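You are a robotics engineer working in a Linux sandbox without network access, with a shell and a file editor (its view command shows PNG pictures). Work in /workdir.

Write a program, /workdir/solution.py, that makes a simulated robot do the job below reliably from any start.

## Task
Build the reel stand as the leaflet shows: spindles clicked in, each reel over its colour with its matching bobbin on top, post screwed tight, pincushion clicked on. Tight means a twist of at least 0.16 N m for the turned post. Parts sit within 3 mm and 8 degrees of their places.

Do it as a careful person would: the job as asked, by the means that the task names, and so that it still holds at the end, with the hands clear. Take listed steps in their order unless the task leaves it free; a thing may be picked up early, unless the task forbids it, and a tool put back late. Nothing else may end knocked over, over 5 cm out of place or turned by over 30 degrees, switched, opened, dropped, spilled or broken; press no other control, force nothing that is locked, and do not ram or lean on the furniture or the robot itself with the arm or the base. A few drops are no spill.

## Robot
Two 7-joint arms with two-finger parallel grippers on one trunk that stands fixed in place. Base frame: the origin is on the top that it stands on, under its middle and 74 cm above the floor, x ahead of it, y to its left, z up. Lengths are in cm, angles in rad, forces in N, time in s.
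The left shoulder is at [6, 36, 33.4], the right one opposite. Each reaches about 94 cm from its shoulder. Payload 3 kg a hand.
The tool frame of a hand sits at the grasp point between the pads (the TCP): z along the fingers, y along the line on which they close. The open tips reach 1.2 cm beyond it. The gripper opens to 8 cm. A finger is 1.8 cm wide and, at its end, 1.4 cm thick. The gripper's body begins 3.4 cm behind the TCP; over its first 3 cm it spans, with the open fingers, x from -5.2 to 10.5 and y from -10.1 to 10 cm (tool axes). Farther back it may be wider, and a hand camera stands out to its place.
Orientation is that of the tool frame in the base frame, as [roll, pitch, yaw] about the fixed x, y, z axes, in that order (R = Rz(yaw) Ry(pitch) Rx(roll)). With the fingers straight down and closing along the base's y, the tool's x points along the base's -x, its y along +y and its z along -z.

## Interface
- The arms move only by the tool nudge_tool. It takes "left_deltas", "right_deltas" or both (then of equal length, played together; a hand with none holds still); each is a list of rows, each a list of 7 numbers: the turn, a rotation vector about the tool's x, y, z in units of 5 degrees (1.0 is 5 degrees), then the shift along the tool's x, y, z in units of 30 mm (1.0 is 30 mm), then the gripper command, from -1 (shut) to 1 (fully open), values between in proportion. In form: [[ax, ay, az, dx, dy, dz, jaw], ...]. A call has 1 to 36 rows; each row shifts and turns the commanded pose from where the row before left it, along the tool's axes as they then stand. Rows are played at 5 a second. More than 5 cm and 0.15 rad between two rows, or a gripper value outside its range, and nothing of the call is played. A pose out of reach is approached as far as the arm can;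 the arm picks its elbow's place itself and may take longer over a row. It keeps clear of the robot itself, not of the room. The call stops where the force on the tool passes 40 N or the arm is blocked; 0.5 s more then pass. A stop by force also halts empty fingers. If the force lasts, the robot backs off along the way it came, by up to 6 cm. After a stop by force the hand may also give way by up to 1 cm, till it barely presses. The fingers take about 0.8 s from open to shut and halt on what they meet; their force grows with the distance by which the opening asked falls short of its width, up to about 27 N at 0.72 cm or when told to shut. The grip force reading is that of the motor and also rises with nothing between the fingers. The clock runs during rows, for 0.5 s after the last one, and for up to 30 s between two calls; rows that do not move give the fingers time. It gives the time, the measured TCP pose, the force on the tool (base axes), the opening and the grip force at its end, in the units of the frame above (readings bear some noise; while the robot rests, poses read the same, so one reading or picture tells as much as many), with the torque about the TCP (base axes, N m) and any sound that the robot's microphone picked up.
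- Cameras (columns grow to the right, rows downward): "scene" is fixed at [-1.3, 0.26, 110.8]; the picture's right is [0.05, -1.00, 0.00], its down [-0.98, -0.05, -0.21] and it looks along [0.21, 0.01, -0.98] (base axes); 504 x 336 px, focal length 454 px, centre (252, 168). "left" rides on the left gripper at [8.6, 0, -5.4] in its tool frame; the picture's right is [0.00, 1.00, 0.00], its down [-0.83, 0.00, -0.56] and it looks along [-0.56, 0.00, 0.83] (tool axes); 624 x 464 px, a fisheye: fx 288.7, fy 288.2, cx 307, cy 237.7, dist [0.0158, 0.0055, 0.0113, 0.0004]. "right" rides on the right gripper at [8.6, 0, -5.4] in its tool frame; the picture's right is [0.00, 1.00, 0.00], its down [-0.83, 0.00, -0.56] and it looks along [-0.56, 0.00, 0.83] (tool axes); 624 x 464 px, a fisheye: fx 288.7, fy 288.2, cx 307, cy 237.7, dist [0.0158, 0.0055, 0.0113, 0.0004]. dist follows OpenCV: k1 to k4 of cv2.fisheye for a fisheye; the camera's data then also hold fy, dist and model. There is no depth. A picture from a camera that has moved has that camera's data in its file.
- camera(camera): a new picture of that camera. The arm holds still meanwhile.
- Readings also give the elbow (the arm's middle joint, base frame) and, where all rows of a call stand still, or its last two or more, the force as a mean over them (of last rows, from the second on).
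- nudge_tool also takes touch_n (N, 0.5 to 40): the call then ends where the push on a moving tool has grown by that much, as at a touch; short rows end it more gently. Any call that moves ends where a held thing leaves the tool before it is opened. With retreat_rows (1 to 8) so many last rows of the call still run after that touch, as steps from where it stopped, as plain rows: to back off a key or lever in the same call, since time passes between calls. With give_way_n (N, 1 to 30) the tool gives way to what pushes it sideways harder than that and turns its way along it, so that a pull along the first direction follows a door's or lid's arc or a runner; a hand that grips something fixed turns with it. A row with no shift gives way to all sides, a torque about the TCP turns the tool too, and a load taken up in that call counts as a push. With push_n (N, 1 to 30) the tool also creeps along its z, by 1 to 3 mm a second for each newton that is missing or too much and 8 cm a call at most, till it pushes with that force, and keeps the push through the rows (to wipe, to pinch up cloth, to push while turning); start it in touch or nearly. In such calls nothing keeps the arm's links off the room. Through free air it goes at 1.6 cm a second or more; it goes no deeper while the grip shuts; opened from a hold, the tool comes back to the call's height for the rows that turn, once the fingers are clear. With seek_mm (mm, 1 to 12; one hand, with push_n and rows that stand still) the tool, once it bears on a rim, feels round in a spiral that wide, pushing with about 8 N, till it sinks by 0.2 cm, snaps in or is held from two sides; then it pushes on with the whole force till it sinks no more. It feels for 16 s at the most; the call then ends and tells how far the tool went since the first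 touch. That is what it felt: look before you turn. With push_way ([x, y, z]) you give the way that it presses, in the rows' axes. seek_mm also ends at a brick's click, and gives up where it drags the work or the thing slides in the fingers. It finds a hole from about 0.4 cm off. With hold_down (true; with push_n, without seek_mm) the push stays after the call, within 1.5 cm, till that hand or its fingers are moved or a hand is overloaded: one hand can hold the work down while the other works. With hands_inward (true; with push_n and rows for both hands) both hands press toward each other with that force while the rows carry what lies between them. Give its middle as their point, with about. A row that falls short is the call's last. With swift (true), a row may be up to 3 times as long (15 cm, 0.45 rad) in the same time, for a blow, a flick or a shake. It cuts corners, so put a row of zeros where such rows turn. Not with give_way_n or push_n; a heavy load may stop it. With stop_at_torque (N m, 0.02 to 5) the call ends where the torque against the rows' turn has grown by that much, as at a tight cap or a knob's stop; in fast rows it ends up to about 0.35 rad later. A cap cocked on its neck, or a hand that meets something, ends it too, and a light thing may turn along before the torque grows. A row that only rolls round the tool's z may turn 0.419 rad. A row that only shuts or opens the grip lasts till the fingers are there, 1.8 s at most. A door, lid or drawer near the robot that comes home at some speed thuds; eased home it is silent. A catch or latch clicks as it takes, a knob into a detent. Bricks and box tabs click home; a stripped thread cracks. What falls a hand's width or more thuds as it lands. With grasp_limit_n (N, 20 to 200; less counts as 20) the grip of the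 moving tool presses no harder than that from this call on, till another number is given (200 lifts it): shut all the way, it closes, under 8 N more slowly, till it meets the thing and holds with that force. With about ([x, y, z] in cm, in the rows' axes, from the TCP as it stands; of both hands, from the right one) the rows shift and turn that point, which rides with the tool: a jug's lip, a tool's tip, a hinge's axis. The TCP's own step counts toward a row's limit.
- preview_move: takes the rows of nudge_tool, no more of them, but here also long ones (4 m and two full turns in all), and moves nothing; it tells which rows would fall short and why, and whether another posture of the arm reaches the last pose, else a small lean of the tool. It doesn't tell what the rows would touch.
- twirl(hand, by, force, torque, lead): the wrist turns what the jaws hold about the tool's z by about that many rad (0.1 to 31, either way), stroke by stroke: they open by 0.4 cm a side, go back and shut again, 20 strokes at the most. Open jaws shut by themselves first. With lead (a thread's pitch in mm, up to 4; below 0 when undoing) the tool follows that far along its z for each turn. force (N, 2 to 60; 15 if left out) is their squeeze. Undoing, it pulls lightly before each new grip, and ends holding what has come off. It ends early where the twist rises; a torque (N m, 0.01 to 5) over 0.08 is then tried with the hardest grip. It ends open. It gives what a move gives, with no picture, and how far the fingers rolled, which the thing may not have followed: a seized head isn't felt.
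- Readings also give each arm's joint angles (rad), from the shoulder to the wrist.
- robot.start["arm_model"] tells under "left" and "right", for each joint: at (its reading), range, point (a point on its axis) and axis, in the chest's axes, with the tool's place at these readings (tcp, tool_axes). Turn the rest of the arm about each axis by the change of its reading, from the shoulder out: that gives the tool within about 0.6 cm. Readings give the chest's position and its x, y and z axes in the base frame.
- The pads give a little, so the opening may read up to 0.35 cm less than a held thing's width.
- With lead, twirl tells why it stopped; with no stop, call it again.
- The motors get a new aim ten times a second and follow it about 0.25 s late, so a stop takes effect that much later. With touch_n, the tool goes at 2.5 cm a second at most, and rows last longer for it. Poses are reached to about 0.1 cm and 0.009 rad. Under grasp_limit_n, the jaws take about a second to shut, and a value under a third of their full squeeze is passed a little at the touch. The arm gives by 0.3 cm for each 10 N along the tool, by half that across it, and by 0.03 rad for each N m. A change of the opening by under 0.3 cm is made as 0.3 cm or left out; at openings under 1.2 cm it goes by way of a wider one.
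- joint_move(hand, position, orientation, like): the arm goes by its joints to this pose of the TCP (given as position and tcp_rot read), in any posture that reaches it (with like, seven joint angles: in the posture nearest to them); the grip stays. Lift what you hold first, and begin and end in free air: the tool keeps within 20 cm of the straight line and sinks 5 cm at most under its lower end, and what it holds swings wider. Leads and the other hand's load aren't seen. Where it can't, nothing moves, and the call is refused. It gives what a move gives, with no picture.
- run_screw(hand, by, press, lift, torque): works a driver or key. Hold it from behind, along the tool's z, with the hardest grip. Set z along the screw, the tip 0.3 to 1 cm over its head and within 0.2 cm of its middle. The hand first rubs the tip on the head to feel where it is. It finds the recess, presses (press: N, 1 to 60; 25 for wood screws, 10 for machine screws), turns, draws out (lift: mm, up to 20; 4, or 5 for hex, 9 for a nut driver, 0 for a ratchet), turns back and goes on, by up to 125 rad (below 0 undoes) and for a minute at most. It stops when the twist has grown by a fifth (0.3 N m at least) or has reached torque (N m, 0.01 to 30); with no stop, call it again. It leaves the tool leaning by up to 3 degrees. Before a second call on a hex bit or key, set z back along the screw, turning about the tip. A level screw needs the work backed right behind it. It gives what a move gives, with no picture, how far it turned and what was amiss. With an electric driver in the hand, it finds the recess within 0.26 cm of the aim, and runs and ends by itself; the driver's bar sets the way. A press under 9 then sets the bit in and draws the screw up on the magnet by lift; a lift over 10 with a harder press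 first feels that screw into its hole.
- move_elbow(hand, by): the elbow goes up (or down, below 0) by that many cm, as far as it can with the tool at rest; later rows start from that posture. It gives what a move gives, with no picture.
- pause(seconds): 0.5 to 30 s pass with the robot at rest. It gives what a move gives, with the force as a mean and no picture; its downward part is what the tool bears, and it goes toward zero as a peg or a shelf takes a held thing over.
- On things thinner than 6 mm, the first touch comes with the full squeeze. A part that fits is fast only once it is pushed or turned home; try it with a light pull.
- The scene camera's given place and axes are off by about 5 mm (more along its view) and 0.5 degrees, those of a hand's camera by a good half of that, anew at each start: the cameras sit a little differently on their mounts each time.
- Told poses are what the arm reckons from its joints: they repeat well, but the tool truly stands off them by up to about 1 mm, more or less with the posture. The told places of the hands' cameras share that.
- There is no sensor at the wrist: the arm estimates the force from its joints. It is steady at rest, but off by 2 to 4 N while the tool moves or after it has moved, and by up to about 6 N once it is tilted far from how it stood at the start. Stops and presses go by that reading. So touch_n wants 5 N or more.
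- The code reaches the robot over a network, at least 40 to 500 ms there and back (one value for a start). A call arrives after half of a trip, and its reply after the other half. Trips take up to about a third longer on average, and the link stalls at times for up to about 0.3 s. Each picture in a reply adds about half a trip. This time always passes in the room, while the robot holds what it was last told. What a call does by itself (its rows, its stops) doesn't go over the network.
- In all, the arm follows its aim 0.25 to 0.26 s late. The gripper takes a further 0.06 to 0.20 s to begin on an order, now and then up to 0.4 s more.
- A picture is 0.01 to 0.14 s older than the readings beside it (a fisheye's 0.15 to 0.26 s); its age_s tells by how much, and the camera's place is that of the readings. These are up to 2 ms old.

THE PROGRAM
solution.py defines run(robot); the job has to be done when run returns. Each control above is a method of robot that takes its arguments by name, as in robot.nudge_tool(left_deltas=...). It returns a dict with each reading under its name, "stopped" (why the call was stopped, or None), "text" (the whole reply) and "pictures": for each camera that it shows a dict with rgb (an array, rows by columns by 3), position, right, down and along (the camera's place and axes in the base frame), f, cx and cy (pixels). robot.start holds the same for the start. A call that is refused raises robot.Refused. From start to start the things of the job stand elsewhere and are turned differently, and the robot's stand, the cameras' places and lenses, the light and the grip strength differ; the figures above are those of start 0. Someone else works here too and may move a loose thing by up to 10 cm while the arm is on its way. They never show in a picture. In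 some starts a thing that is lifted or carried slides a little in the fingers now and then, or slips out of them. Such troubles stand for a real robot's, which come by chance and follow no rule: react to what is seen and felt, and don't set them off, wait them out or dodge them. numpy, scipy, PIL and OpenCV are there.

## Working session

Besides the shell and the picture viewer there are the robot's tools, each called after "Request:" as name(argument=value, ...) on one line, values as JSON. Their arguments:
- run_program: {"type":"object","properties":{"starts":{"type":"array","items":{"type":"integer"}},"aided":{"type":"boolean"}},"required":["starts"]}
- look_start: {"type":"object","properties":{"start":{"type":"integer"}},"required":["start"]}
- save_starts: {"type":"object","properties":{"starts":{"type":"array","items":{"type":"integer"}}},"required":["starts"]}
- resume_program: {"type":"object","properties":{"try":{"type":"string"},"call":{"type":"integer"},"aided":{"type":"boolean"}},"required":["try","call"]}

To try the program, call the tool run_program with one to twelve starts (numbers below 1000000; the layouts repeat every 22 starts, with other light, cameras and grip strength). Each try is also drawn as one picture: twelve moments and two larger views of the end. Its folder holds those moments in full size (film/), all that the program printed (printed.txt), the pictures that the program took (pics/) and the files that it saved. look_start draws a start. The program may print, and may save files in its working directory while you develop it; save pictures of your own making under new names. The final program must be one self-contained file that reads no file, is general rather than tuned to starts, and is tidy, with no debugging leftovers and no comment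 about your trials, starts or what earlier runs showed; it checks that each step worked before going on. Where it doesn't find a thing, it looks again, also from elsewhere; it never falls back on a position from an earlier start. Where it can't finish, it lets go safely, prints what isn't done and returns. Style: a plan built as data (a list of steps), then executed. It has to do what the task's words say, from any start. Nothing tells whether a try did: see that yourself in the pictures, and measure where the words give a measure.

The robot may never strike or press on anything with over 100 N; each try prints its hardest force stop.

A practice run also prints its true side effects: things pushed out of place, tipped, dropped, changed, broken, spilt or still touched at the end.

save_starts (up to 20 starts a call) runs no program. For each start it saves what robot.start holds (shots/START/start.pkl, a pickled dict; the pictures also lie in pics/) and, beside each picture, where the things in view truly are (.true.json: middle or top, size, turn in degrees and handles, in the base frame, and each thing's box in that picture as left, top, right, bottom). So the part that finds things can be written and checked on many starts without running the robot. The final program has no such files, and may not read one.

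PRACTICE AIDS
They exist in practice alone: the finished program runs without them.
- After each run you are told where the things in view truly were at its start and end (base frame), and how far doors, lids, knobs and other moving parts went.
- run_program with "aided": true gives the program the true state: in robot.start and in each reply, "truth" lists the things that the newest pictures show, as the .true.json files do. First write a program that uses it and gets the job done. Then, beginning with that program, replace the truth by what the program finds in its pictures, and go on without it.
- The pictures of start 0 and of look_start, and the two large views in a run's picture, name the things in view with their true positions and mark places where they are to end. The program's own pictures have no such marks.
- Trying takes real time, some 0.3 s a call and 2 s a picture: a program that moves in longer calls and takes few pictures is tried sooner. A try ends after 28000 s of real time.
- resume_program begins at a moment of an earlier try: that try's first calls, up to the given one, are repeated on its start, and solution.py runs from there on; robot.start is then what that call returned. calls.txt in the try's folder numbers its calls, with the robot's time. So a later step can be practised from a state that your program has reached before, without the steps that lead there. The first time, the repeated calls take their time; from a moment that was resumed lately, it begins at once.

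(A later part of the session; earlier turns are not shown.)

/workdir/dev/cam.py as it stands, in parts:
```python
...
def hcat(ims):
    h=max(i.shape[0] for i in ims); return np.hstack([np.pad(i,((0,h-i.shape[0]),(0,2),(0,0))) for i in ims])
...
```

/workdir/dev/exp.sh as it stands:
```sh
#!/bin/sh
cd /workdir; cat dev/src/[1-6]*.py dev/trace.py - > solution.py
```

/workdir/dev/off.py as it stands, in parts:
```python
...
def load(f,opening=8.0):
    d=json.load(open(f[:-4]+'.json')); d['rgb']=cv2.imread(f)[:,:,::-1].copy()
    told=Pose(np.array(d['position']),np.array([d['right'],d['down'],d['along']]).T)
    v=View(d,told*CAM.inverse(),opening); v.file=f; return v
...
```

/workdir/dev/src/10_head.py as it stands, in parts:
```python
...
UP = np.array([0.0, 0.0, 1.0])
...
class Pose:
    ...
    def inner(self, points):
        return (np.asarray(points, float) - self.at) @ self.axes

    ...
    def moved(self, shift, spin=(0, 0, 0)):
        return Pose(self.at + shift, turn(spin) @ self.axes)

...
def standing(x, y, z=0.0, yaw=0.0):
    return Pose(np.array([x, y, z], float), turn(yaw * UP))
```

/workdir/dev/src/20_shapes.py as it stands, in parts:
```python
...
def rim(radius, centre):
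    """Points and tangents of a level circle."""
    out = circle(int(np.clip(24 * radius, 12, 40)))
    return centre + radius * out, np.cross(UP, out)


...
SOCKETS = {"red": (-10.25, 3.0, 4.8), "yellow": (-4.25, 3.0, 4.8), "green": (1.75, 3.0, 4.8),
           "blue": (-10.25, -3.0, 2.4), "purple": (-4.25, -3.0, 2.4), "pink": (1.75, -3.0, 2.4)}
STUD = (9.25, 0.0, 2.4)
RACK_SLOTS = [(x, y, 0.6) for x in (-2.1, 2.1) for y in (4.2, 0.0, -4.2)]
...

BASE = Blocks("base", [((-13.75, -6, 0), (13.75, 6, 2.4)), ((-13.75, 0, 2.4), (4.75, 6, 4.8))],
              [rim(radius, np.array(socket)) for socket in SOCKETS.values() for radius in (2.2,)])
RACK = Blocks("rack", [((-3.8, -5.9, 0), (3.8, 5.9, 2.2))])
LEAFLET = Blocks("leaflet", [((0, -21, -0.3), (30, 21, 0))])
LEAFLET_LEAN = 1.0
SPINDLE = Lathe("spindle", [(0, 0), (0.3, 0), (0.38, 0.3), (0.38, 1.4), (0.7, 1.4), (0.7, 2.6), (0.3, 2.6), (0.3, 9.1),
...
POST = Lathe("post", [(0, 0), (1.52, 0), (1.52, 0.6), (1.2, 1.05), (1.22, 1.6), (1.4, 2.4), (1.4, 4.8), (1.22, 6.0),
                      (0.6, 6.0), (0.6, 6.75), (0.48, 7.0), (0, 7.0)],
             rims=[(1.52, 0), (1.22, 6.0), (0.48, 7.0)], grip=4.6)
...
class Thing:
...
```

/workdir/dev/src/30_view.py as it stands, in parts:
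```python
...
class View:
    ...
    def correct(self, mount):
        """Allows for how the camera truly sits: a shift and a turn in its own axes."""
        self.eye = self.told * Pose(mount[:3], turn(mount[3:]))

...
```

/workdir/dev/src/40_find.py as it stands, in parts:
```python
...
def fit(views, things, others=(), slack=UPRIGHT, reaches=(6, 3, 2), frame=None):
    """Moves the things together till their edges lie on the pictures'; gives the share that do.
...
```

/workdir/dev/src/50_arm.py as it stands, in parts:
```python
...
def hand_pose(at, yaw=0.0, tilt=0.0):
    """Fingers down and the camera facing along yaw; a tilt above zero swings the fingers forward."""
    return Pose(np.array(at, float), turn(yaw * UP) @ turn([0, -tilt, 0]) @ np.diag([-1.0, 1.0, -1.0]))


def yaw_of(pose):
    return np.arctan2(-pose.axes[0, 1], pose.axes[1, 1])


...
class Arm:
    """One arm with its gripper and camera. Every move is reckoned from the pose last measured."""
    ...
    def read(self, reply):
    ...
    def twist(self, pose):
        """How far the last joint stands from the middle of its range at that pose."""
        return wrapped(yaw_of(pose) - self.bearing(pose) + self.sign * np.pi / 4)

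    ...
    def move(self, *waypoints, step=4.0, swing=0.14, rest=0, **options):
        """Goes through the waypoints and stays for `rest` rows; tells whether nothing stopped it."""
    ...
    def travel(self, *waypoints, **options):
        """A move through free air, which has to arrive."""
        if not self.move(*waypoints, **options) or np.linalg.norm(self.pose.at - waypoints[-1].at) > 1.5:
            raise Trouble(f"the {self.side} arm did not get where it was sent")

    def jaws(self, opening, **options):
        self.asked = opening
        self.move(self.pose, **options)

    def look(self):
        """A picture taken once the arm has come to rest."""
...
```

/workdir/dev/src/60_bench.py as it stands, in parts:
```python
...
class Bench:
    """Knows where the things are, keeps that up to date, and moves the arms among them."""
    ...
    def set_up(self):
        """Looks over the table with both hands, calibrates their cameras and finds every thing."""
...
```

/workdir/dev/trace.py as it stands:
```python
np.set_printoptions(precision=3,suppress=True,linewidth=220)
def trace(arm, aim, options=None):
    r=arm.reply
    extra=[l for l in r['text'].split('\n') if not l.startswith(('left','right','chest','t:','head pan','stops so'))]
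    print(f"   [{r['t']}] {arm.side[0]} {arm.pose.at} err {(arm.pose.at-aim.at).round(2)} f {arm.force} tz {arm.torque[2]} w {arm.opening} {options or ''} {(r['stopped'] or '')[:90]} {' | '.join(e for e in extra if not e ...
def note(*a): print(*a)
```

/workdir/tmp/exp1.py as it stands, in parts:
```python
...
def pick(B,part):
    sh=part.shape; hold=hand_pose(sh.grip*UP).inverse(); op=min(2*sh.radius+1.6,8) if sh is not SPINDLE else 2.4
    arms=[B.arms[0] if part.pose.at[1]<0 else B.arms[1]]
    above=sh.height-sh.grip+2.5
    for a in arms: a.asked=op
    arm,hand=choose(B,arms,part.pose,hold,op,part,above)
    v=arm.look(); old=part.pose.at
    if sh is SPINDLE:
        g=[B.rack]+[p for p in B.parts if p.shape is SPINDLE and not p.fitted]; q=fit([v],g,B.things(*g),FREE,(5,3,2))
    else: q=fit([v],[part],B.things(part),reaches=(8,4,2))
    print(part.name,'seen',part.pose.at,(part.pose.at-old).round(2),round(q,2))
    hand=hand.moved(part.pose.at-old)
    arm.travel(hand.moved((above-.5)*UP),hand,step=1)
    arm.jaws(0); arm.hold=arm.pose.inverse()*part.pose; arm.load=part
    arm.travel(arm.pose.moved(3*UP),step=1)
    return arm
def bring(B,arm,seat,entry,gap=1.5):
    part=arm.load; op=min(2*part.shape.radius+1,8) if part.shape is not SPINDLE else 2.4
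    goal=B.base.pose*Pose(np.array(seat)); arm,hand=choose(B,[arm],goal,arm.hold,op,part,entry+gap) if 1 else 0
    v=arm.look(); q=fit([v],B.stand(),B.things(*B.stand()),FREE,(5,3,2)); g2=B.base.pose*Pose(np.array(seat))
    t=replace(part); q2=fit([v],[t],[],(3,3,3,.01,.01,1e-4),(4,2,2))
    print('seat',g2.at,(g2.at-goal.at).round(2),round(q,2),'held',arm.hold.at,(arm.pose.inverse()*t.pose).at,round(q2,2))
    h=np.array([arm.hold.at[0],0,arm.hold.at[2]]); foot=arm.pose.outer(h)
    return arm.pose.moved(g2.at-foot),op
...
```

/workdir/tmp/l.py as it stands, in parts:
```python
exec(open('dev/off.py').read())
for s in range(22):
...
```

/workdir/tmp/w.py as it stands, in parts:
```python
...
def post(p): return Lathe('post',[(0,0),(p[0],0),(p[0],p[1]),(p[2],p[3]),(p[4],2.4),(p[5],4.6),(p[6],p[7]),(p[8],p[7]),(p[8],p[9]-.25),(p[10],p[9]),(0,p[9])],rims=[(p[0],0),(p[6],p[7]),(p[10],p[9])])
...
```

```bash
cd /workdir; python3 - <<'E'
s=open('dev/src/20_shapes.py').read()
s=s.replace("STUD = (9.25, 0.0, 2.4)","STUD = (9.5, 0.0, 2.4)")
s=s.replace("[((-13.75, -6, 0), (13.75, 6, 2.4)), ((-13.75, 0, 2.4), (4.75, 6, 4.8))]","[((-13.7, -5.95, 0), (13.7, 5.95, 2.4)), ((-13.7, 0, 2.4), (5.2, 5.95, 4.8))]")
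s=s.replace("[rim(radius, np.array(socket)) for socket in SOCKETS.values() for radius in (2.2,)]","[rim(2.2, np.array(socket)) for socket in SOCKETS.values()]")
s=s.replace("((-3.8, -5.9, 0), (3.8, 5.9, 2.2))","((-3.8, -6.0, 0), (3.8, 6.0, 2.0))").replace("LEAFLET_LEAN = 1.0","LEAFLET_LEAN = 1.05").replace("((0, -21, -0.3), (30, 21, 0))","((0, -20.9, -0.3), (30, 20.9, 0))")
open('dev/src/20_shapes.py','w').write(s)
E
(sed -n '1,/^def run/p' tmp/exp1.py | head -n -1 | sed 's/else: q=fit(\[v\],\[part\]/else:\n        if sh is POST: part.pose=find_part([v],sh,"",B.things(part),(old[0]-2,old[0]+2),(old[1]-2,old[1]+2))[0].pose\n        q=fit([v],[part]/'; cat <<'E'
def run(robot):
    B=Bench(robot); B.set_up()
    part=[p for p in B.parts if p.shape is POST][0]
    arm=pick(B,part); hand,op=bring(B,arm,STUD,1.4)
    arm.travel(hand.moved(2.6*UP),hand.moved(1.8*UP),step=.5)
    arm.move(hand.moved(-.3*UP),step=.15,touch_n=6); print('over seat',(arm.pose.at-hand.at).round(2)); arm.look()
    print('HAND',hand.at.tolist(),yaw_of(hand),arm.twist(hand))
    for k in range(8):
        r=arm.read(robot.twirl(hand=arm.side,by=3.0,force=15,torque=0.25,lead=1.5))
        print(k,(arm.pose.at-hand.at).round(2),round(yaw_of(arm.pose),2),arm.force,arm.opening,[l for l in r['text'].split('\n') if not l.startswith(('left','right','chest','head'))])
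        if r['stopped']: break
    arm.look()
E
) | dev/exp.sh
```

```text
(no output)
```

Request:
run_program(starts=[0], aided=true)

```text
start 0: the program crashed; ended at 111 s after 76 calls; force stops 1, the hardest at 40 N; side effects: ss post is still touched; picture: runs/015_start0/film.png
truly, at the start (base frame, cm): stepped base middle [26.5, -1.9, 2.4], turned -114.0 degrees; red reel middle [40.7, 17.8, 2.3], turned -166.0 degrees; red bobbin middle [13.9, -24.8, 0.6], turned -168.0 degrees; yellow reel middle [17.5, 18.3, 2.3], turned 157.0 degrees; yellow bobbin middle [18.3, -20.3, 0.6], turned -160.0 degrees; green reel middle [20.8, 35.1, 2.3], turned 166.0 degrees; green bobbin middle [26.2, -19.7, 0.6], turned 176.0 degrees; blue reel middle [20.6, 24.7, 2.3], turned -166.0 degrees; blue bobbin middle [28.7, -27.2, 0.6], turned 178.0 degrees; purple reel middle [30.9, 17.6, 2.3], turned 175.0 degrees; purple bobbin middle [24.3, -24.4, 0.6], turned 160.0 degrees; pink reel middle [27.4, 25.0, 2.3], turned 155.0 degrees; pink bobbin middle [42.9, -8.8, 0.6], turned 161.0 degrees; spindle middle [36.3, -23.2, 5.4], turned -163.0 degrees; spindle middle [37.5, -27.2, 5.4], turned -163.0 degrees; spindle middle [38.8, -31.3, 5.4], turned -163.0 degrees
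truly, at the end (base frame, cm): stepped base middle [26.5, -1.9, 2.4], turned -114.0 degrees; red reel middle [40.7, 17.8, 2.3], turned -166.0 degrees; red bobbin middle [13.9, -24.8, 0.6], turned -168.0 degrees; yellow reel middle [17.5, 18.3, 2.3], turned 157.0 degrees; yellow bobbin middle [18.3, -20.3, 0.6], turned -160.0 degrees; green reel middle [20.8, 35.1, 2.3], turned 166.0 degrees; green bobbin middle [26.2, -19.7, 0.6], turned 176.0 degrees; blue reel middle [20.6, 24.7, 2.3], turned -166.0 degrees; blue bobbin middle [28.7, -27.2, 0.6], turned 178.0 degrees; purple reel middle [30.9, 17.6, 2.3], turned 175.0 degrees; purple bobbin middle [24.3, -24.4, 0.6], turned 160.0 degrees; pink reel middle [27.4, 25.0, 2.3], turned 155.0 degrees; pink bobbin middle [42.9, -8.8, 0.6], turned 161.0 degrees; spindle middle [36.3, -23.2, 5.4], turned -163.0 degrees; spindle middle [37.5, -27.2, 5.4], turned -163.0 degrees; spindle middle [38.8, -31.3, 5.4], turned -163.0 degrees
.   ] 0.6847477244508966
red reel [40.717 17.783  0.   ] 0.7218260032972876
yellow reel [17.481 18.287  0.   ] 0.7321497771138948
green reel [20.762 35.166  0.   ] 0.7195929549261533
blue reel [20.566 24.716  0.   ] 0.6472747734888683
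purple reel [30.974 17.586  0.   ] 0.6554284167692072
pink reel [27.423 25.064  0.   ] 0.725739927171081
red bobbin [ 13.931 -24.78   -0.   ] 0.7656470927847325
yellow bobbin [ 18.342 -20.276  -0.   ] 0.8118430427542148
green bobbin [ 26.204 -19.64   -0.   ] 0.7676320994517913
blue bobbin [ 28.753 -27.163  -0.   ] 0.7562240194294071
purple bobbin [ 24.316 -24.406  -0.   ] 0.7526343849715946
pink bobbin [42.937 -8.842 -0.   ] 0.7403573955087837
post [40.203 24.15   0.   ] 0.7001724754061017
   [93.7] r [40.21 24.18  9.66] err [0.01 0.03 0.16] f [-1.6 -1.2 -0.2] tz 0.0 w 4.59   
chose right 1.83 clear 3.5 strain 0.55
post seen [40.194 24.185 -0.   ] [-0.01  0.03 -0.  ] 0.83
   [96.7] r [40.24 24.18  4.54] err [ 0.05 -0.   -0.06] f [-0.3  0.   0.2] tz 0.14 w 4.59   
   [97.9] r [40.24 24.19  4.56] err [0.   0.01 0.02] f [-0.5  0.1  0.5] tz 0.15 w 2.73   
   [99.0] r [40.2  24.18  7.53] err [-0.04 -0.01 -0.03] f [ 0.  -1.7 -1.6] tz 0.11 w 2.73   
   [103.0] r [ 22.63 -10.59   9.86] err [-0.02 -0.01  0.  ] f [-0.4  0.1 -0.7] tz 0.1 w 2.73   
chose right 1.81 clear 1.7 strain 0.63
seat [ 22.608 -10.593   2.464] [ 0.01 -0.    0.06] 0.92 held [0.006 0.048 4.56 ] [-0.058  0.001  4.587] 0.9
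   [105.4] r [ 22.61 -10.53   8.85] err [0.   0.08 0.03] f [-0.1 -0.1 -0.8] tz 0.2 w 2.73   
   [108.8] r [ 22.47 -10.65   7.32] err [-0.14 -0.04  0.6 ] f [-10.5  -1.9  25.9] tz 0.14 w 2.73 {'touch_n': 6} stopped in row 13 (right hand): the force on the tool changed by as much as was asked; the 
over seat [-0.14 -0.04  0.3 ]
HAND [22.608050103710056, -10.605148958614631, 7.023517033397154] 1.807590282981478 0.03057279362996912
Traceback (most recent call last):
  File "solution.py", line 872, in run
    print(k,(arm.pose.at-hand.at).round(2),round(yaw_of(arm.pose),2),arm.force,arm.opening,[l for l in r['text'].split('\n') if not l.startswith(('left','right','chest','head'))])
                                                                                                       ~^^^^^^^^
TypeError: 'NoneType' object is not subscriptable
```

```bash
cd /workdir; tail -7 runs/015_start0/calls.txt | cut -c1-220; ls runs/015_start0/pics | tail -6; python3 - <<'E'
import cv2,glob,numpy as np
fs=sorted(glob.glob('runs/015_start0/pics/*right.png'))[-2:]
cv2.imwrite('tmp/a.jpg',np.hstack([cv2.resize(cv2.imread(f)[::-1,::-1][40:340,170:470],None,fx=2,fy=2,interpolation=cv2.INTER_CUBIC) for f in fs]))
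E
```

```text
70 104.1 s pause
71 104.2 s camera
72 105.4 s nudge_tool
73 108.8 s nudge_tool
74 109.9 s pause
75 109.9 s camera
76 111.0 s twirl
075_right.json
075_right.png
084_right.json
084_right.png
089_right.json
089_right.png
```

View /workdir/tmp/a.jpg

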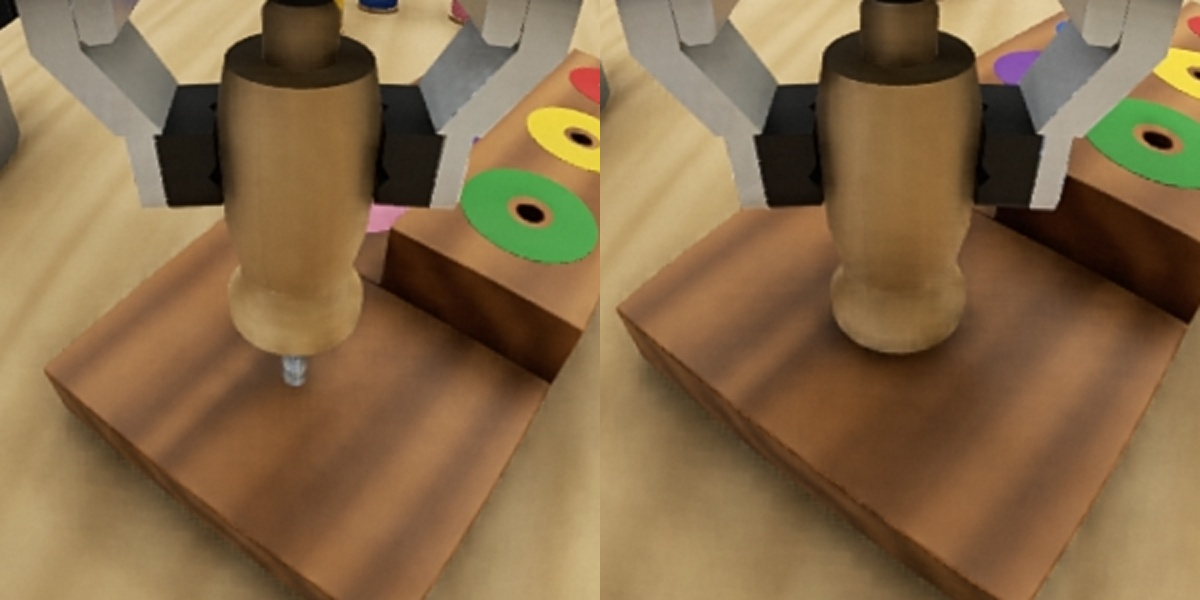

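```bash
cd /workdir; dev/exp.sh <<'E'
def run(robot):
    arm=Arm(robot,'right'); arm.asked=0; z0=7.0235
    while arm.pose.at[2]-z0>0 and arm.force[2]<5:
        arm.move(arm.pose.moved(-.15*UP)); print(round(arm.pose.at[2]-z0,2))
    for k in range(8):
        r=robot.twirl(hand=arm.side,by=3.0,force=15,torque=0.25,lead=1.5); arm.read(r)
        print(k,arm.pose.at-z0*UP,round(yaw_of(arm.pose),2),arm.force,arm.opening,r['t'],[l for l in r['text'].split('\n') if not l.startswith(('left','right','chest','head','t:'))])
        if r['stopped']: break
    arm.look()
E
```

```text
(no output)
```

Request:
resume_program(try="015_start0", call=72, aided=true)

```text
start 0: the program ran to its end; ended at 121 s after 17 calls; force stops 4, the hardest at 56 N; side effects: ss post is still touched; picture: runs/016_start0/film.png
truly, at the start (base frame, cm): stepped base middle [26.5, -1.9, 2.4], turned -114.0 degrees; red reel middle [40.7, 17.8, 2.3], turned -166.0 degrees; red bobbin middle [13.9, -24.8, 0.6], turned -168.0 degrees; yellow reel middle [17.5, 18.3, 2.3], turned 157.0 degrees; yellow bobbin middle [18.3, -20.3, 0.6], turned -160.0 degrees; green reel middle [20.8, 35.1, 2.3], turned 166.0 degrees; green bobbin middle [26.2, -19.7, 0.6], turned 176.0 degrees; blue reel middle [20.6, 24.7, 2.3], turned -166.0 degrees; blue bobbin middle [28.7, -27.2, 0.6], turned 178.0 degrees; purple reel middle [30.9, 17.6, 2.3], turned 175.0 degrees; purple bobbin middle [24.3, -24.4, 0.6], turned 160.0 degrees; pink reel middle [27.4, 25.0, 2.3], turned 155.0 degrees; pink bobbin middle [42.9, -8.8, 0.6], turned 161.0 degrees; spindle middle [36.3, -23.2, 5.4], turned -163.0 degrees; spindle middle [37.5, -27.2, 5.4], turned -163.0 degrees; spindle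 middle [38.8, -31.3, 5.4], turned -163.0 degrees
truly, at the end (base frame, cm): stepped base middle [26.1, -2.0, 2.4], turned -114.0 degrees; red reel middle [40.7, 17.8, 2.3], turned -166.0 degrees; red bobbin middle [13.9, -24.8, 0.6], turned -168.0 degrees; yellow reel middle [17.5, 18.3, 2.3], turned 157.0 degrees; yellow bobbin middle [18.3, -20.3, 0.6], turned -160.0 degrees; green reel middle [20.8, 35.1, 2.3], turned 166.0 degrees; green bobbin middle [26.2, -19.7, 0.6], turned 176.0 degrees; blue reel middle [20.6, 24.7, 2.3], turned -166.0 degrees; purple reel middle [30.9, 17.6, 2.3], turned 175.0 degrees; purple bobbin middle [24.3, -24.4, 0.6], turned 160.0 degrees; pink reel middle [27.4, 25.0, 2.3], turned 155.0 degrees; pink bobbin middle [42.9, -8.8, 0.6], turned 161.0 degrees; spindle middle [36.3, -23.2, 5.4], turned -163.0 degrees; spindle middle [37.5, -27.2, 5.4], turned -163.0 degrees; spindle middle [38.8, -31.3, 5.4], turned -163.0 degrees; spindle middle [40.3, -22.0, 5.4], turned -163.0 degrees
   [106.2] r [ 22.59 -10.53   8.68] err [-0.04  0.02 -0.02] f [ 0.4 -0.7  0.8] tz 0.16 w 2.73   
1.66
   [106.9] r [ 22.6  -10.54   8.48] err [ 0.01 -0.01 -0.05] f [ 0.4  0.4 -0.9] tz 0.14 w 2.73   
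1.46
   [107.7] r [ 22.6  -10.55   8.38] err [ 0.   -0.01  0.05] f [-0.5  1.2  0.6] tz 0.15 w 2.73   
1.36
   [108.5] r [ 22.56 -10.56   8.27] err [-0.04 -0.01  0.04] f [-0.6 -0.3  1.7] tz 0.19 w 2.73   
1.25
   [109.2] r [ 22.6  -10.56   8.07] err [ 0.04  0.   -0.05] f [ 0.9  0.7 -1.4] tz 0.19 w 2.73   
1.05
   [110.0] r [ 22.58 -10.57   7.94] err [-0.02 -0.01  0.02] f [ 0.6 -0.3 -1.8] tz 0.16 w 2.73   
0.92
   [110.8] r [ 22.57 -10.58   7.77] err [-0.01 -0.01 -0.02] f [-0.2 -0.4 -0.9] tz 0.17 w 2.73   
0.75
   [111.6] r [ 22.58 -10.58   7.64] err [0.01 0.   0.02] f [-0.2  0.7 -0.7] tz 0.16 w 2.73   
0.62
   [112.3] r [ 22.57 -10.58   7.5 ] err [-0.01  0.    0.01] f [ 0.7  0.3 -0.3] tz 0.12 w 2.73   
0.48
   [113.1] r [ 22.49 -10.59   7.37] err [-0.08 -0.01  0.02] f [ 0.3 -1.3 -3.4] tz 0.07 w 2.7   
0.35
   [113.8] r [ 22.5  -10.57   7.36] err [0.01 0.02 0.14] f [ 1.   0.2 -5.1] tz 0.03 w 2.73  stopped in row 1 (right hand): the force on the tool passed its limit at 40 N (the reading 
0.34
   [114.7] r [ 22.44 -10.57   7.32] err [-0.06  0.    0.11] f [-1.1 -2.6 -2.5] tz 0.01 w 2.73  stopped in row 1 (right hand): the force on the tool passed its limit at 40 N (the reading 
0.3
   [115.5] r [ 22.4  -10.58   7.28] err [-0.04 -0.01  0.11] f [ 0.8 -1.2 -4.6] tz 0.05 w 2.73   
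0.26
   [116.3] r [ 22.41 -10.54   7.13] err [0.01 0.04 0.  ] f [-14.3 -11.2  35.1] tz 0.06 w 2.73   
0.11
0 [ 22.62  -10.53   -0.634] 1.8 [-2.7 -5.4  8.8] 2.7 118.5 ['stops so far: 3, the hardest at 56 N', 'stopped: the force on the tool passed its limit at 56 N (the readings are from after the stop); the commanded pose is now the measured one', 'fingers rolled: 0.0', 'strokes: 0']
```

```bash
cd /workdir; dev/exp.sh <<'E'
def show(r,arm,z0): print('>',(arm.pose.at-z0*UP).round(2),round(yaw_of(arm.pose),2),arm.force,arm.torque,arm.opening,r['t'],[l[:150] for l in r['text'].split('\n') if not l.startswith(('left','right','chest','head','t:'))])
def run(robot):
    arm=Arm(robot,'right'); arm.asked=0; z0=7.0235
    arm.move(Pose(np.array([22.6,-10.6,z0+.6]),arm.pose.axes),step=.2)
    for k in range(3):
        arm.move(arm.pose.moved(-.1*UP))
        for j in range(2): r=robot.pause(seconds=.5); arm.read(r); show(r,arm,z0)
        if abs(arm.force[2])>3: break
    for k in range(10):
        r=robot.twirl(hand=arm.side,by=1.5,force=15,torque=0.25,lead=1.5); arm.read(r); show(r,arm,z0)
        if r['stopped']: break
    arm.look()
E
```

```text
(no output)
```

Request:
resume_program(try="015_start0", call=72)

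```text
start 0: the program ran to its end; ended at 119 s after 13 calls; force stops 1, the hardest at 52 N; side effects: ss post is still touched; picture: runs/017_start0/film.png
truly, at the start (base frame, cm): stepped base middle [26.5, -1.9, 2.4], turned -114.0 degrees; red reel middle [40.7, 17.8, 2.3], turned -166.0 degrees; red bobbin middle [13.9, -24.8, 0.6], turned -168.0 degrees; yellow reel middle [17.5, 18.3, 2.3], turned 157.0 degrees; yellow bobbin middle [18.3, -20.3, 0.6], turned -160.0 degrees; green reel middle [20.8, 35.1, 2.3], turned 166.0 degrees; green bobbin middle [26.2, -19.7, 0.6], turned 176.0 degrees; blue reel middle [20.6, 24.7, 2.3], turned -166.0 degrees; blue bobbin middle [28.7, -27.2, 0.6], turned 178.0 degrees; purple reel middle [30.9, 17.6, 2.3], turned 175.0 degrees; purple bobbin middle [24.3, -24.4, 0.6], turned 160.0 degrees; pink reel middle [27.4, 25.0, 2.3], turned 155.0 degrees; pink bobbin middle [42.9, -8.8, 0.6], turned 161.0 degrees; spindle middle [36.3, -23.2, 5.4], turned -163.0 degrees; spindle middle [37.5, -27.2, 5.4], turned -163.0 degrees; spindle middle [38.8, -31.3, 5.4], turned -163.0 degrees
truly, at the end (base frame, cm): stepped base middle [26.5, -2.0, 2.4], turned -114.0 degrees; red reel middle [40.7, 17.8, 2.3], turned -166.0 degrees; red bobbin middle [13.9, -24.8, 0.6], turned -168.0 degrees; yellow reel middle [17.5, 18.3, 2.3], turned 157.0 degrees; yellow bobbin middle [18.3, -20.3, 0.6], turned -160.0 degrees; green reel middle [20.8, 35.1, 2.3], turned 166.0 degrees; green bobbin middle [26.2, -19.7, 0.6], turned 176.0 degrees; blue reel middle [20.6, 24.7, 2.3], turned -166.0 degrees; blue bobbin middle [28.7, -27.2, 0.6], turned 178.0 degrees; purple reel middle [30.9, 17.6, 2.3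], turned 175.0 degrees; purple bobbin middle [24.3, -24.4, 0.6], turned 160.0 degrees; pink reel middle [27.4, 25.0, 2.3], turned 155.0 degrees; pink bobbin middle [42.9, -8.8, 0.6], turned 161.0 degrees; spindle middle [36.3, -23.2, 5.4], turned -163.0 degrees; spindle middle [37.5, -27.2, 5.4], turned -163.0 degrees; spindle middle [38.8, -31.3, 5.4], turned -163.0 degrees
   [107.3] r [ 22.57 -10.61   7.61] err [-0.03 -0.01 -0.01] f [0.3 0.2 0.5] tz 0.13 w 2.73   
   [108.1] r [ 22.58 -10.64   7.47] err [ 0.01 -0.03 -0.04] f [1.  2.2 1. ] tz 0.12 w 2.73   
> [ 22.58 -10.64   0.45] 1.81 [1.1 2.  0.9] [-0.16  0.21  0.13] 2.73 109.2 []
> [ 22.58 -10.64   0.45] 1.81 [1.1 1.9 0.9] [-0.15  0.21  0.13] 2.73 110.3 []
   [111.0] r [ 22.58 -10.68   7.39] err [ 0.   -0.04  0.02] f [ 1.1 -0.8  0.2] tz 0.14 w 2.73   
> [ 22.58 -10.65   0.37] 1.81 [ 0.5 -0.5  0.6] [0.07 0.08 0.11] 2.73 112.1 []
> [ 22.58 -10.65   0.37] 1.81 [ 1.  -0.8  0.4] [0.1  0.12 0.12] 2.7 113.2 []
   [114.0] r [ 22.57 -10.63   7.37] err [-0.01  0.02  0.08] f [-4.3 -3.9 16.2] tz 0.09 w 2.7   
> [ 22.57 -10.61   0.35] 1.81 [-3.  -2.2 10.7] [0.02 0.01 0.05] 2.7 115.0 []
> [ 22.58 -10.61   0.35] 1.81 [-5.7 -2.7 17.3] [-0.13  0.19  0.11] 2.73 116.1 []
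> [ 22.55 -10.41  -0.62] 1.8 [-1.3 -2.2  2.4] [0.   0.04 0.07] 2.7 117.5 ['stops so far: 1, the hardest at 52 N', 'stopped: the force on the tool passed its limit at 52 N (the readings are from after the stop); the commanded pose is now the measured one', 'fingers rolled: 0.0', 'strokes: 0']
```

```bash
cd /workdir; dev/exp.sh <<'E'
def show(r,arm,z0): print('>',(arm.pose.at-z0*UP).round(2),round(yaw_of(arm.pose),2),arm.force,arm.torque,arm.opening,r['t'],[l[:170] for l in r['text'].split('\n') if not l.startswith(('left','right','chest','head','t:'))])
def run(robot):
    arm=Arm(robot,'right'); arm.asked=0; z0=7.0235
    arm.move(Pose(np.array([22.6,-10.6,z0+.6]),arm.pose.axes),step=.2)
    for k in range(4):
        arm.move(arm.pose.moved(-.1*UP))
        if abs(arm.force[2])>4: break
    arm.jaws(4.0); r=robot.pause(seconds=1); arm.read(r); show(r,arm,z0); arm.look()
    for k in range(10):
        r=robot.twirl(hand=arm.side,by=1.5,force=15,torque=0.25,lead=1.5); arm.read(r); show(r,arm,z0); arm.look()
        if r['stopped']: break
E
```

```text
(no output)
```

Request:
resume_program(try="015_start0", call=72)

```text
start 0: the program ran to its end; ended at 281 s after 38 calls; force stops 0; side effects: none; picture: runs/018_start0/film.png
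truly, at the start (base frame, cm): stepped base middle [26.5, -1.9, 2.4], turned -114.0 degrees; red reel middle [40.7, 17.8, 2.3], turned -166.0 degrees; red bobbin middle [13.9, -24.8, 0.6], turned -168.0 degrees; yellow reel middle [17.5, 18.3, 2.3], turned 157.0 degrees; yellow bobbin middle [18.3, -20.3, 0.6], turned -160.0 degrees; green reel middle [20.8, 35.1, 2.3], turned 166.0 degrees; green bobbin middle [26.2, -19.7, 0.6], turned 176.0 degrees; blue reel middle [20.6, 24.7, 2.3], turned -166.0 degrees; blue bobbin middle [28.7, -27.2, 0.6], turned 178.0 degrees; purple reel middle [30.9, 17.6, 2.3], turned 175.0 degrees; purple bobbin middle [24.3, -24.4, 0.6], turned 160.0 degrees; pink reel middle [27.4, 25.0, 2.3], turned 155.0 degrees; pink bobbin middle [42.9, -8.8, 0.6], turned 161.0 degrees; spindle middle [36.3, -23.2, 5.4], turned -163.0 degrees; spindle middle [37.5, -27.2, 5.4], turned -163.0 degrees; spindle middle [38.8, -31.3, 5.4], turned -163.0 degrees
truly, at the end (base frame, cm): stepped base middle [25.1, -2.5, 2.4], turned -119.0 degrees; red reel middle [40.7, 17.8, 2.3], turned -166.0 degrees; red bobbin middle [13.9, -24.8, 0.6], turned -168.0 degrees; yellow reel middle [17.5, 18.3, 2.3], turned 157.0 degrees; yellow bobbin middle [18.3, -20.3, 0.6], turned -160.0 degrees; green reel middle [20.8, 35.1, 2.3], turned 166.0 degrees; green bobbin middle [26.2, -19.7, 0.6], turned 176.0 degrees; blue reel middle [20.6, 24.7, 2.3], turned -166.0 degrees; blue bobbin middle [28.7, -27.2, 0.6], turned 178.0 degrees; purple reel middle [30.9, 17.6, 2.3], turned 175.0 degrees; purple bobbin middle [24.3, -24.4, 0.6], turned 160.0 degrees; pink reel middle [27.4, 25.0, 2.3], turned 155.0 degrees; pink bobbin middle [42.9, -8.8, 0.6], turned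 161.0 degrees; spindle middle [36.3, -23.2, 5.4], turned -163.0 degrees; spindle middle [37.5, -27.2, 5.4], turned -163.0 degrees; spindle middle [38.8, -31.3, 5.4], turned -163.0 degrees
   [107.4] r [ 22.57 -10.61   7.61] err [-0.03 -0.01 -0.01] f [0.4 0.2 0.6] tz 0.12 w 2.73   
   [108.1] r [ 22.58 -10.64   7.47] err [ 0.01 -0.03 -0.04] f [1.2 2.  0.8] tz 0.12 w 2.73   
   [108.9] r [ 22.57 -10.67   7.38] err [-0.01 -0.03  0.01] f [ 0.9  1.5 -0.1] tz 0.1 w 2.73   
   [109.7] r [ 22.57 -10.61   7.37] err [0.   0.06 0.09] f [ 0.2 -4.3  7.3] tz 0.04 w 2.73   
   [111.1] r [ 22.56 -10.63   7.36] err [-0.01 -0.02 -0.01] f [-0.7  0.7 -0.5] tz 0.01 w 4.02   
> [ 22.57 -10.63   0.34] 1.81 [-0.3  0.6 -0.2] [-0.08  0.04 -0.01] 4.02 112.6 []
> [ 22.25 -10.45   0.28] 0.31 [-0.1 -0.5 -1.1] [-0.03 -0.05  0.08] 4.21 121.7 ['fingers rolled: 1.501', 'strokes: 2']
> [ 22.04 -10.41   0.33] -0.15 [ 0.3 -0.6 -0.1] [-0.06 -0.02  0.  ] 4.19 137.0 ['fingers rolled: 1.501', 'strokes: 2']
> [ 21.74 -10.45   0.45] -0.6 [ 0.8 -1.3 -0.2] [ 0.08 -0.11  0.07] 4.16 152.7 ['fingers rolled: 1.501', 'strokes: 2']
> [ 21.64 -10.46   0.48] -1.05 [ 0.3 -0.2  0. ] [-0.03 -0.08  0.04] 4.16 168.7 ['fingers rolled: 1.501', 'strokes: 2']
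> [ 21.44 -10.56   0.49] -1.51 [0.1 0.6 0. ] [-0.18 -0.04 -0.06] 4.16 183.9 ['fingers rolled: 1.501', 'strokes: 2']
> [ 21.31 -10.68   0.51] -0.92 [ 0.2 -0.3  0.3] [-0.01 -0.04  0.08] 4.16 205.7 ['fingers rolled: 1.501', 'strokes: 2']
> [ 21.13 -10.74   0.6 ] -1.37 [ 1.2  0.6 -0.1] [-0.08  0.05  0.07] 4.16 221.1 ['fingers rolled: 1.501', 'strokes: 2']
> [ 20.99 -10.83   0.59] -0.78 [ 1.   0.6 -0.3] [-0.1   0.08 -0.02] 4.16 242.7 ['fingers rolled: 1.501', 'strokes: 2']
> [ 20.74 -10.74   0.7 ] -1.24 [-0.6 -0.2 -1.2] [ 0.03 -0.19  0.08] 4.16 257.7 ['fingers rolled: 1.501', 'strokes: 2']
> [ 20.52 -10.77   0.8 ] -0.64 [-0.6 -0.1 -0.7] [-0.12 -0.09  0.02] 4.16 279.3 ['fingers rolled: 1.501', 'strokes: 2']
```

```bash
cd /workdir; cat > tmp/v.py <<'E'
exec(open('dev/off.py').read())
import sys
fs=sorted(glob.glob(sys.argv[1]+'/pics/*right.png'))[-int(sys.argv[2]):]
mount=np.array([0.195,-0.22,-0.017,-0.006,-0.003,0.001])
base=Thing(BASE,standing(26.5,-1.9,0,np.radians(-114))); ims=[]
for f in fs:
    v=load(f,4.1); v.correct(mount); post=Thing(POST,base.pose*Pose(np.array(STUD)+.2*UP))
    q=fit([v],[base],[post],(3,3,3,1e-4,1e-4,.3),(14,8,4,2)); post.pose=base.pose*Pose(np.array(STUD)+.2*UP)
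    p2=replace(post); q2=fit([v],[post],[],(1e-4,1e-4,3,1e-4,1e-4,1e-4),(8,4,2)); q3=fit([v],[p2],[],(3,3,3,1e-4,1e-4,1e-4),(8,4,2))
    print(f[-14:],base.pose.at.round(2),round(q,2),base.pose.inner(post.pose.at).round(2),round(q2,2),base.pose.inner(p2.pose.at).round(2),round(q3,2))
    ims.append(cv2.resize(cv2.imread(f)[::-1,::-1][40:280,220:420],None,fx=1.6,fy=1.6,interpolation=cv2.INTER_CUBIC))
cv2.imwrite('tmp/a.jpg',hcat(ims[::max(1,len(ims)//5)]))
E
python3 tmp/v.py runs/018_start0 11
```

```text
/096_right.png [26.47 -2.01  0.15] 0.88 [ 9.5 -0.   2.7] 0.68 [9.45 0.01 2.68] 0.95
/100_right.png [26.19 -1.85  0.08] 0.93 [ 9.5  -0.    2.74] 0.7 [9.52 0.02 2.74] 0.91
/104_right.png [26.04 -1.75  0.08] 0.99 [9.5  0.   2.75] 0.8 [9.5  0.07 2.72] 0.95
/108_right.png [25.96 -1.88  0.06] 1.0 [9.5  0.   2.75] 0.66 [9.54 0.07 2.71] 0.91
/112_right.png [25.92 -1.92  0.03] 1.0 [9.5  0.   2.74] 0.66 [9.57 0.04 2.7 ] 0.91
/116_right.png [25.83 -2.12  0.  ] 0.97 [9.5  0.   2.72] 0.68 [9.59 0.02 2.69] 0.93
/120_right.png [25.6  -2.16  0.01] 0.97 [9.5  0.   2.69] 0.62 [9.57 0.05 2.65] 0.92
/124_right.png [25.56 -2.31  0.  ] 0.98 [9.5  0.   2.68] 0.74 [9.58 0.03 2.64] 0.85
/128_right.png [25.42 -2.22  0.04] 1.0 [9.5  0.   2.63] 0.65 [9.56 0.07 2.59] 0.88
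/132_right.png [25.33 -2.45  0.  ] 0.99 [9.5  0.   2.63] 0.68 [9.58 0.03 2.59] 0.92
/136_right.png [25.12 -2.39  0.05] 0.99 [9.5  0.   2.58] 0.66 [9.55 0.08 2.53] 0.9
```

View /workdir/tmp/a.jpg

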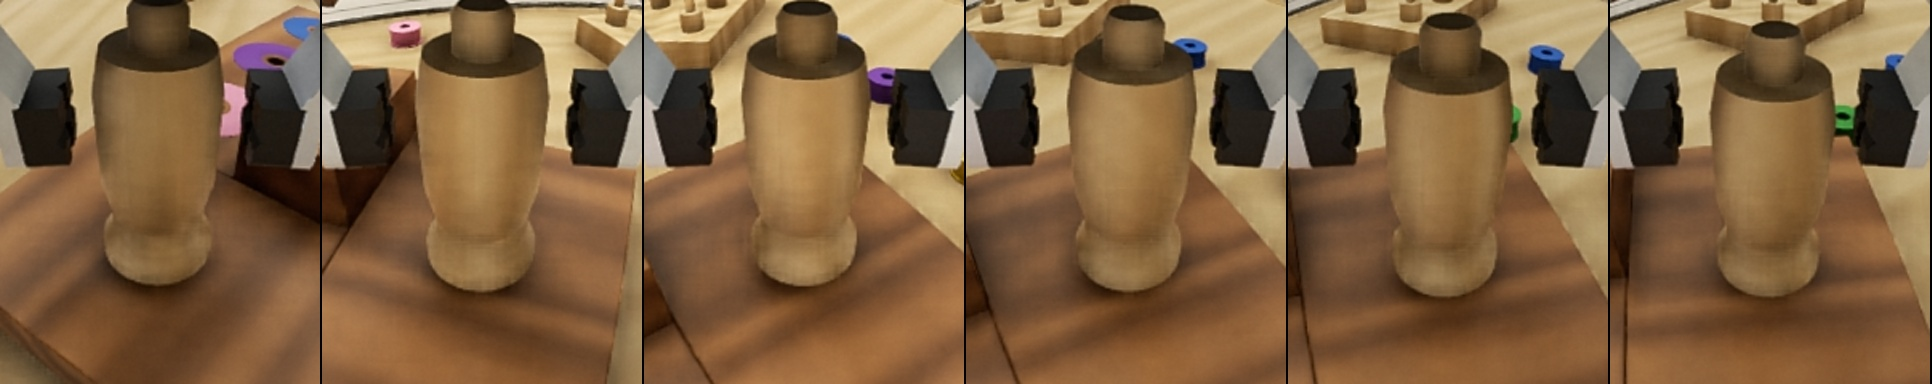

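```bash
cd /workdir
dev/exp.sh <<'E'
def trace(*a): pass
def show(tag,arm,z0):
    r=arm.reply; print(tag,(arm.pose.at-z0*UP).round(2),round(yaw_of(arm.pose),2),arm.force,arm.torque[2],arm.opening,r['t'],[l[:110] for l in r['text'].split('\n') if not l.startswith(('left','right','chest','head','t:'))])
def run(robot):
    arm=Arm(robot,'right'); arm.asked=0; z0=7.0235; at=np.array([22.58,-10.62,z0+.36])
    arm.move(Pose(at,arm.pose.axes),step=.15); n=0
    for k in range(24):
        arm.jaws(4.0); arm.move(hand_pose(at,1.8))
        if k%3==0: arm.look()
        arm.jaws(0,grasp_limit_n=20); t0=arm.torque[2]
        ok=arm.move(hand_pose(at,0.1),swing=.05,stop_at_torque=0.25 if n==0 else .25+.2*n); show(f'{k} {t0}',arm,z0)
        if not ok:
            arm.read(robot.pause(seconds=1)); show('  rest',arm,z0); n+=1
            if n==5: break
    arm.jaws(4.0); arm.look()
E
```

```text
(no output)
```

Request:
resume_program(try="015_start0", call=72)

```text
start 0: the program ran to its end; ended at 460 s after 118 calls; force stops 0; side effects: none; picture: runs/019_start0/film.png
truly, at the start (base frame, cm): stepped base middle [26.5, -1.9, 2.4], turned -114.0 degrees; red reel middle [40.7, 17.8, 2.3], turned -166.0 degrees; red bobbin middle [13.9, -24.8, 0.6], turned -168.0 degrees; yellow reel middle [17.5, 18.3, 2.3], turned 157.0 degrees; yellow bobbin middle [18.3, -20.3, 0.6], turned -160.0 degrees; green reel middle [20.8, 35.1, 2.3], turned 166.0 degrees; green bobbin middle [26.2, -19.7, 0.6], turned 176.0 degrees; blue reel middle [20.6, 24.7, 2.3], turned -166.0 degrees; blue bobbin middle [28.7, -27.2, 0.6], turned 178.0 degrees; purple reel middle [30.9, 17.6, 2.3], turned 175.0 degrees; purple bobbin middle [24.3, -24.4, 0.6], turned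 160.0 degrees; pink reel middle [27.4, 25.0, 2.3], turned 155.0 degrees; pink bobbin middle [42.9, -8.8, 0.6], turned 161.0 degrees; spindle middle [36.3, -23.2, 5.4], turned -163.0 degrees; spindle middle [37.5, -27.2, 5.4], turned -163.0 degrees; spindle middle [38.8, -31.3, 5.4], turned -163.0 degrees
truly, at the end (base frame, cm): stepped base middle [26.8, -2.1, 2.4], turned -117.0 degrees; red reel middle [40.7, 17.8, 2.3], turned -166.0 degrees; red bobbin middle [13.9, -24.8, 0.6], turned -168.0 degrees; yellow reel middle [17.5, 18.3, 2.3], turned 157.0 degrees; yellow bobbin middle [18.3, -20.3, 0.6], turned -160.0 degrees; green reel middle [20.8, 35.1, 2.3], turned 166.0 degrees; green bobbin middle [26.2, -19.7, 0.6], turned 176.0 degrees; blue reel middle [20.6, 24.7, 2.3], turned -166.0 degrees; blue bobbin middle [28.7, -27.2, 0.6], turned 178.0 degrees; purple reel middle [30.9, 17.6, 2.3], turned 175.0 degrees; purple bobbin middle [24.3, -24.4, 0.6], turned 160.0 degrees; pink reel middle [27.4, 25.0, 2.3], turned 155.0 degrees; pink bobbin middle [42.9, -8.8, 0.6], turned 161.0 degrees; spindle middle [36.3, -23.2, 5.4], turned -163.0 degrees; spindle middle [37.5, -27.2, 5.4], turned -163.0 degrees; spindle middle [38.8, -31.3, 5.4], turned -163.0 degrees
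0 0.05 [ 22.59 -10.64   0.28] 0.1 [-0.4 -1.4 -0.3] 0.02 2.7 121.6 []
1 0.08 [ 22.58 -10.61   0.3 ] 0.1 [-0.8 -0.6  1.1] 0.09 2.73 135.2 []
2 0.06 [ 22.6  -10.64   0.29] 0.1 [-0.4 -2.1 -0.4] -0.02 2.78 148.7 []
3 0.02 [ 22.6  -10.63   0.3 ] 0.1 [-1.5 -1.6 -1. ] 0.13 2.75 165.6 []
4 0.14 [ 22.56 -10.61   0.3 ] 0.1 [0.2 0.4 0. ] 0.01 2.67 179.3 []
5 0.03 [ 22.53 -10.65   0.3 ] 0.1 [-1.5 -2.6  0.5] 0.05 2.67 193.9 []
6 0.11 [ 22.59 -10.66   0.37] 0.11 [-0.7 -1.4  0.9] 0.14 2.7 208.7 []
7 0.13 [ 22.58 -10.68   0.31] 0.1 [-0.5 -2.   0.5] 0.12 2.73 222.5 []
8 0.05 [ 22.56 -10.74   0.36] 0.1 [ 0.1  1.2 -0.7] -0.02 2.7 235.9 []
9 0.13 [ 22.58 -10.66   0.32] 0.1 [-1.6 -2.1 -1.3] 0.03 2.67 250.9 []
10 0.11 [ 22.59 -10.66   0.29] 0.1 [-1.4 -1.3 -0.6] 0.14 2.67 264.6 []
11 0.01 [ 22.52 -10.74   0.37] 0.1 [-0.4 -1.4 -0.5] 0.13 2.7 280.6 []
12 0.18 [ 22.53 -10.77   0.3 ] 0.1 [ 1.3 -0.7  0.1] 0.01 2.73 295.0 []
13 0.01 [ 22.54 -10.7    0.34] 0.11 [0.9 0.9 0.8] 0.03 2.7 310.4 []
14 0.03 [ 22.55 -10.64   0.29] 0.1 [-0.2 -1.3 -1.5] 0.05 2.67 326.5 []
15 0.02 [ 22.54 -10.72   0.29] 1.13 [-0.1  0.4  0.4] 0.02 2.67 337.7 ['stopped in row 14 (right hand): the torque grew by the amount asked; the commanded pose is now the measured on']
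  rest [ 22.52 -10.72   0.3 ] 1.13 [-0.1  0.7  0.6] 0.0 2.67 339.3 []
16 0.04 [ 22.52 -10.65   0.34] 1.4 [ 1.3  1.1 -0.4] 0.09 2.67 347.6 ['stopped in row 9 (right hand): the torque grew by the amount asked; the commanded pose is now the measured one']
  rest [ 22.49 -10.64   0.33] 1.4 [ 0.3  0.9 -0.6] 0.11 2.67 349.1 []
17 0.16 [ 22.57 -10.61   0.39] 0.1 [-1.4 -0.1  1.4] 0.36 2.73 363.5 []
18 0.14 [ 22.55 -10.58   0.33] 0.1 [ 0.6  0.2 -0.9] 0.27 2.73 380.1 []
19 0.26 [ 22.69 -10.65   0.36] 0.1 [ 1.8 -2.3 -0.8] 0.33 2.73 396.7 []
20 0.22 [ 22.51 -10.65   0.37] 0.1 [-0.4  0.1  0.4] 0.28 2.73 412.1 []
21 0.18 [ 22.71 -10.61   0.35] 0.1 [ 1.  -0.8  0.2] 0.25 2.73 429.3 []
22 0.2 [ 22.57 -10.59   0.35] 0.11 [ 0.2  0.4 -0.7] 0.28 2.7 444.5 []
23 0.12 [ 22.53 -10.59   0.38] 0.11 [-0.5 -2.   2.6] 0.11 2.73 458.3 []
```

```bash
cd /workdir; tail -2 runs/019_start0/calls.txt; python3 tmp/v.py runs/019_start0 9; dev/exp.sh <<'E'
def trace(*a): pass
def show(tag,arm,z0):
    r=arm.reply; print(tag,(arm.pose.at-z0*UP).round(2),round(yaw_of(arm.pose),2),arm.force,arm.torque[2],arm.opening,r['right_grip_force'],r['t'],[l[:110] for l in r['text'].split('\n') if not l.startswith(('left','right','chest','head','t:'))])
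def run(robot):
    arm=Arm(robot,'right'); z0=7.0235; at=np.array([22.58,-10.62,z0+.36])
    for lim,st in ((20,.25),(20,.35),(20,.45),(20,.55),(200,.45),(200,.6),(200,.8),(200,1.2),(200,.3)):
        arm.jaws(4.0); arm.move(hand_pose(at,1.8))
        arm.jaws(0,grasp_limit_n=lim); t0=arm.torque[2]
        ok=arm.move(hand_pose(at,0.6),swing=.05,stop_at_torque=st); show(f'{lim} {st} {t0}',arm,z0)
    arm.jaws(4.0); arm.look()
E
```

```text
189 460.3 s pause
190 460.4 s camera
/093_right.png [26.36 -2.02  0.17] 0.9 [9.5  0.   2.68] 0.95 [ 9.49 -0.01  2.68] 0.93
/110_right.png [26.44 -2.01  0.15] 0.9 [9.5  0.   2.62] 0.92 [ 9.49 -0.01  2.61] 0.93
/127_right.png [26.46 -2.09  0.15] 0.9 [9.5  0.   2.54] 0.89 [ 9.48 -0.    2.53] 0.9
/144_right.png [26.51 -2.11  0.15] 0.92 [9.5  0.   2.45] 0.84 [ 9.46 -0.    2.44] 0.87
/161_right.png [26.54 -2.11  0.17] 0.91 [9.5  0.   2.37] 0.86 [ 9.46 -0.01  2.35] 0.92
/178_right.png [26.54 -2.07  0.16] 0.92 [9.5  0.   2.47] 0.55 [9.54 0.04 2.51] 0.55
/195_right.png [26.56 -2.1   0.13] 0.91 [9.5  0.   2.65] 0.43 [ 9.42 -0.07  2.59] 0.51
/211_right.png [26.75 -2.15  0.13] 0.93 [9.5 0.  2.5] 0.46 [9.54 0.03 2.52] 0.49
/226_right.png [26.82 -2.01  0.06] 0.96 [ 9.5  -0.    2.38] 0.47 [9.52 0.05 2.36] 0.84
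```

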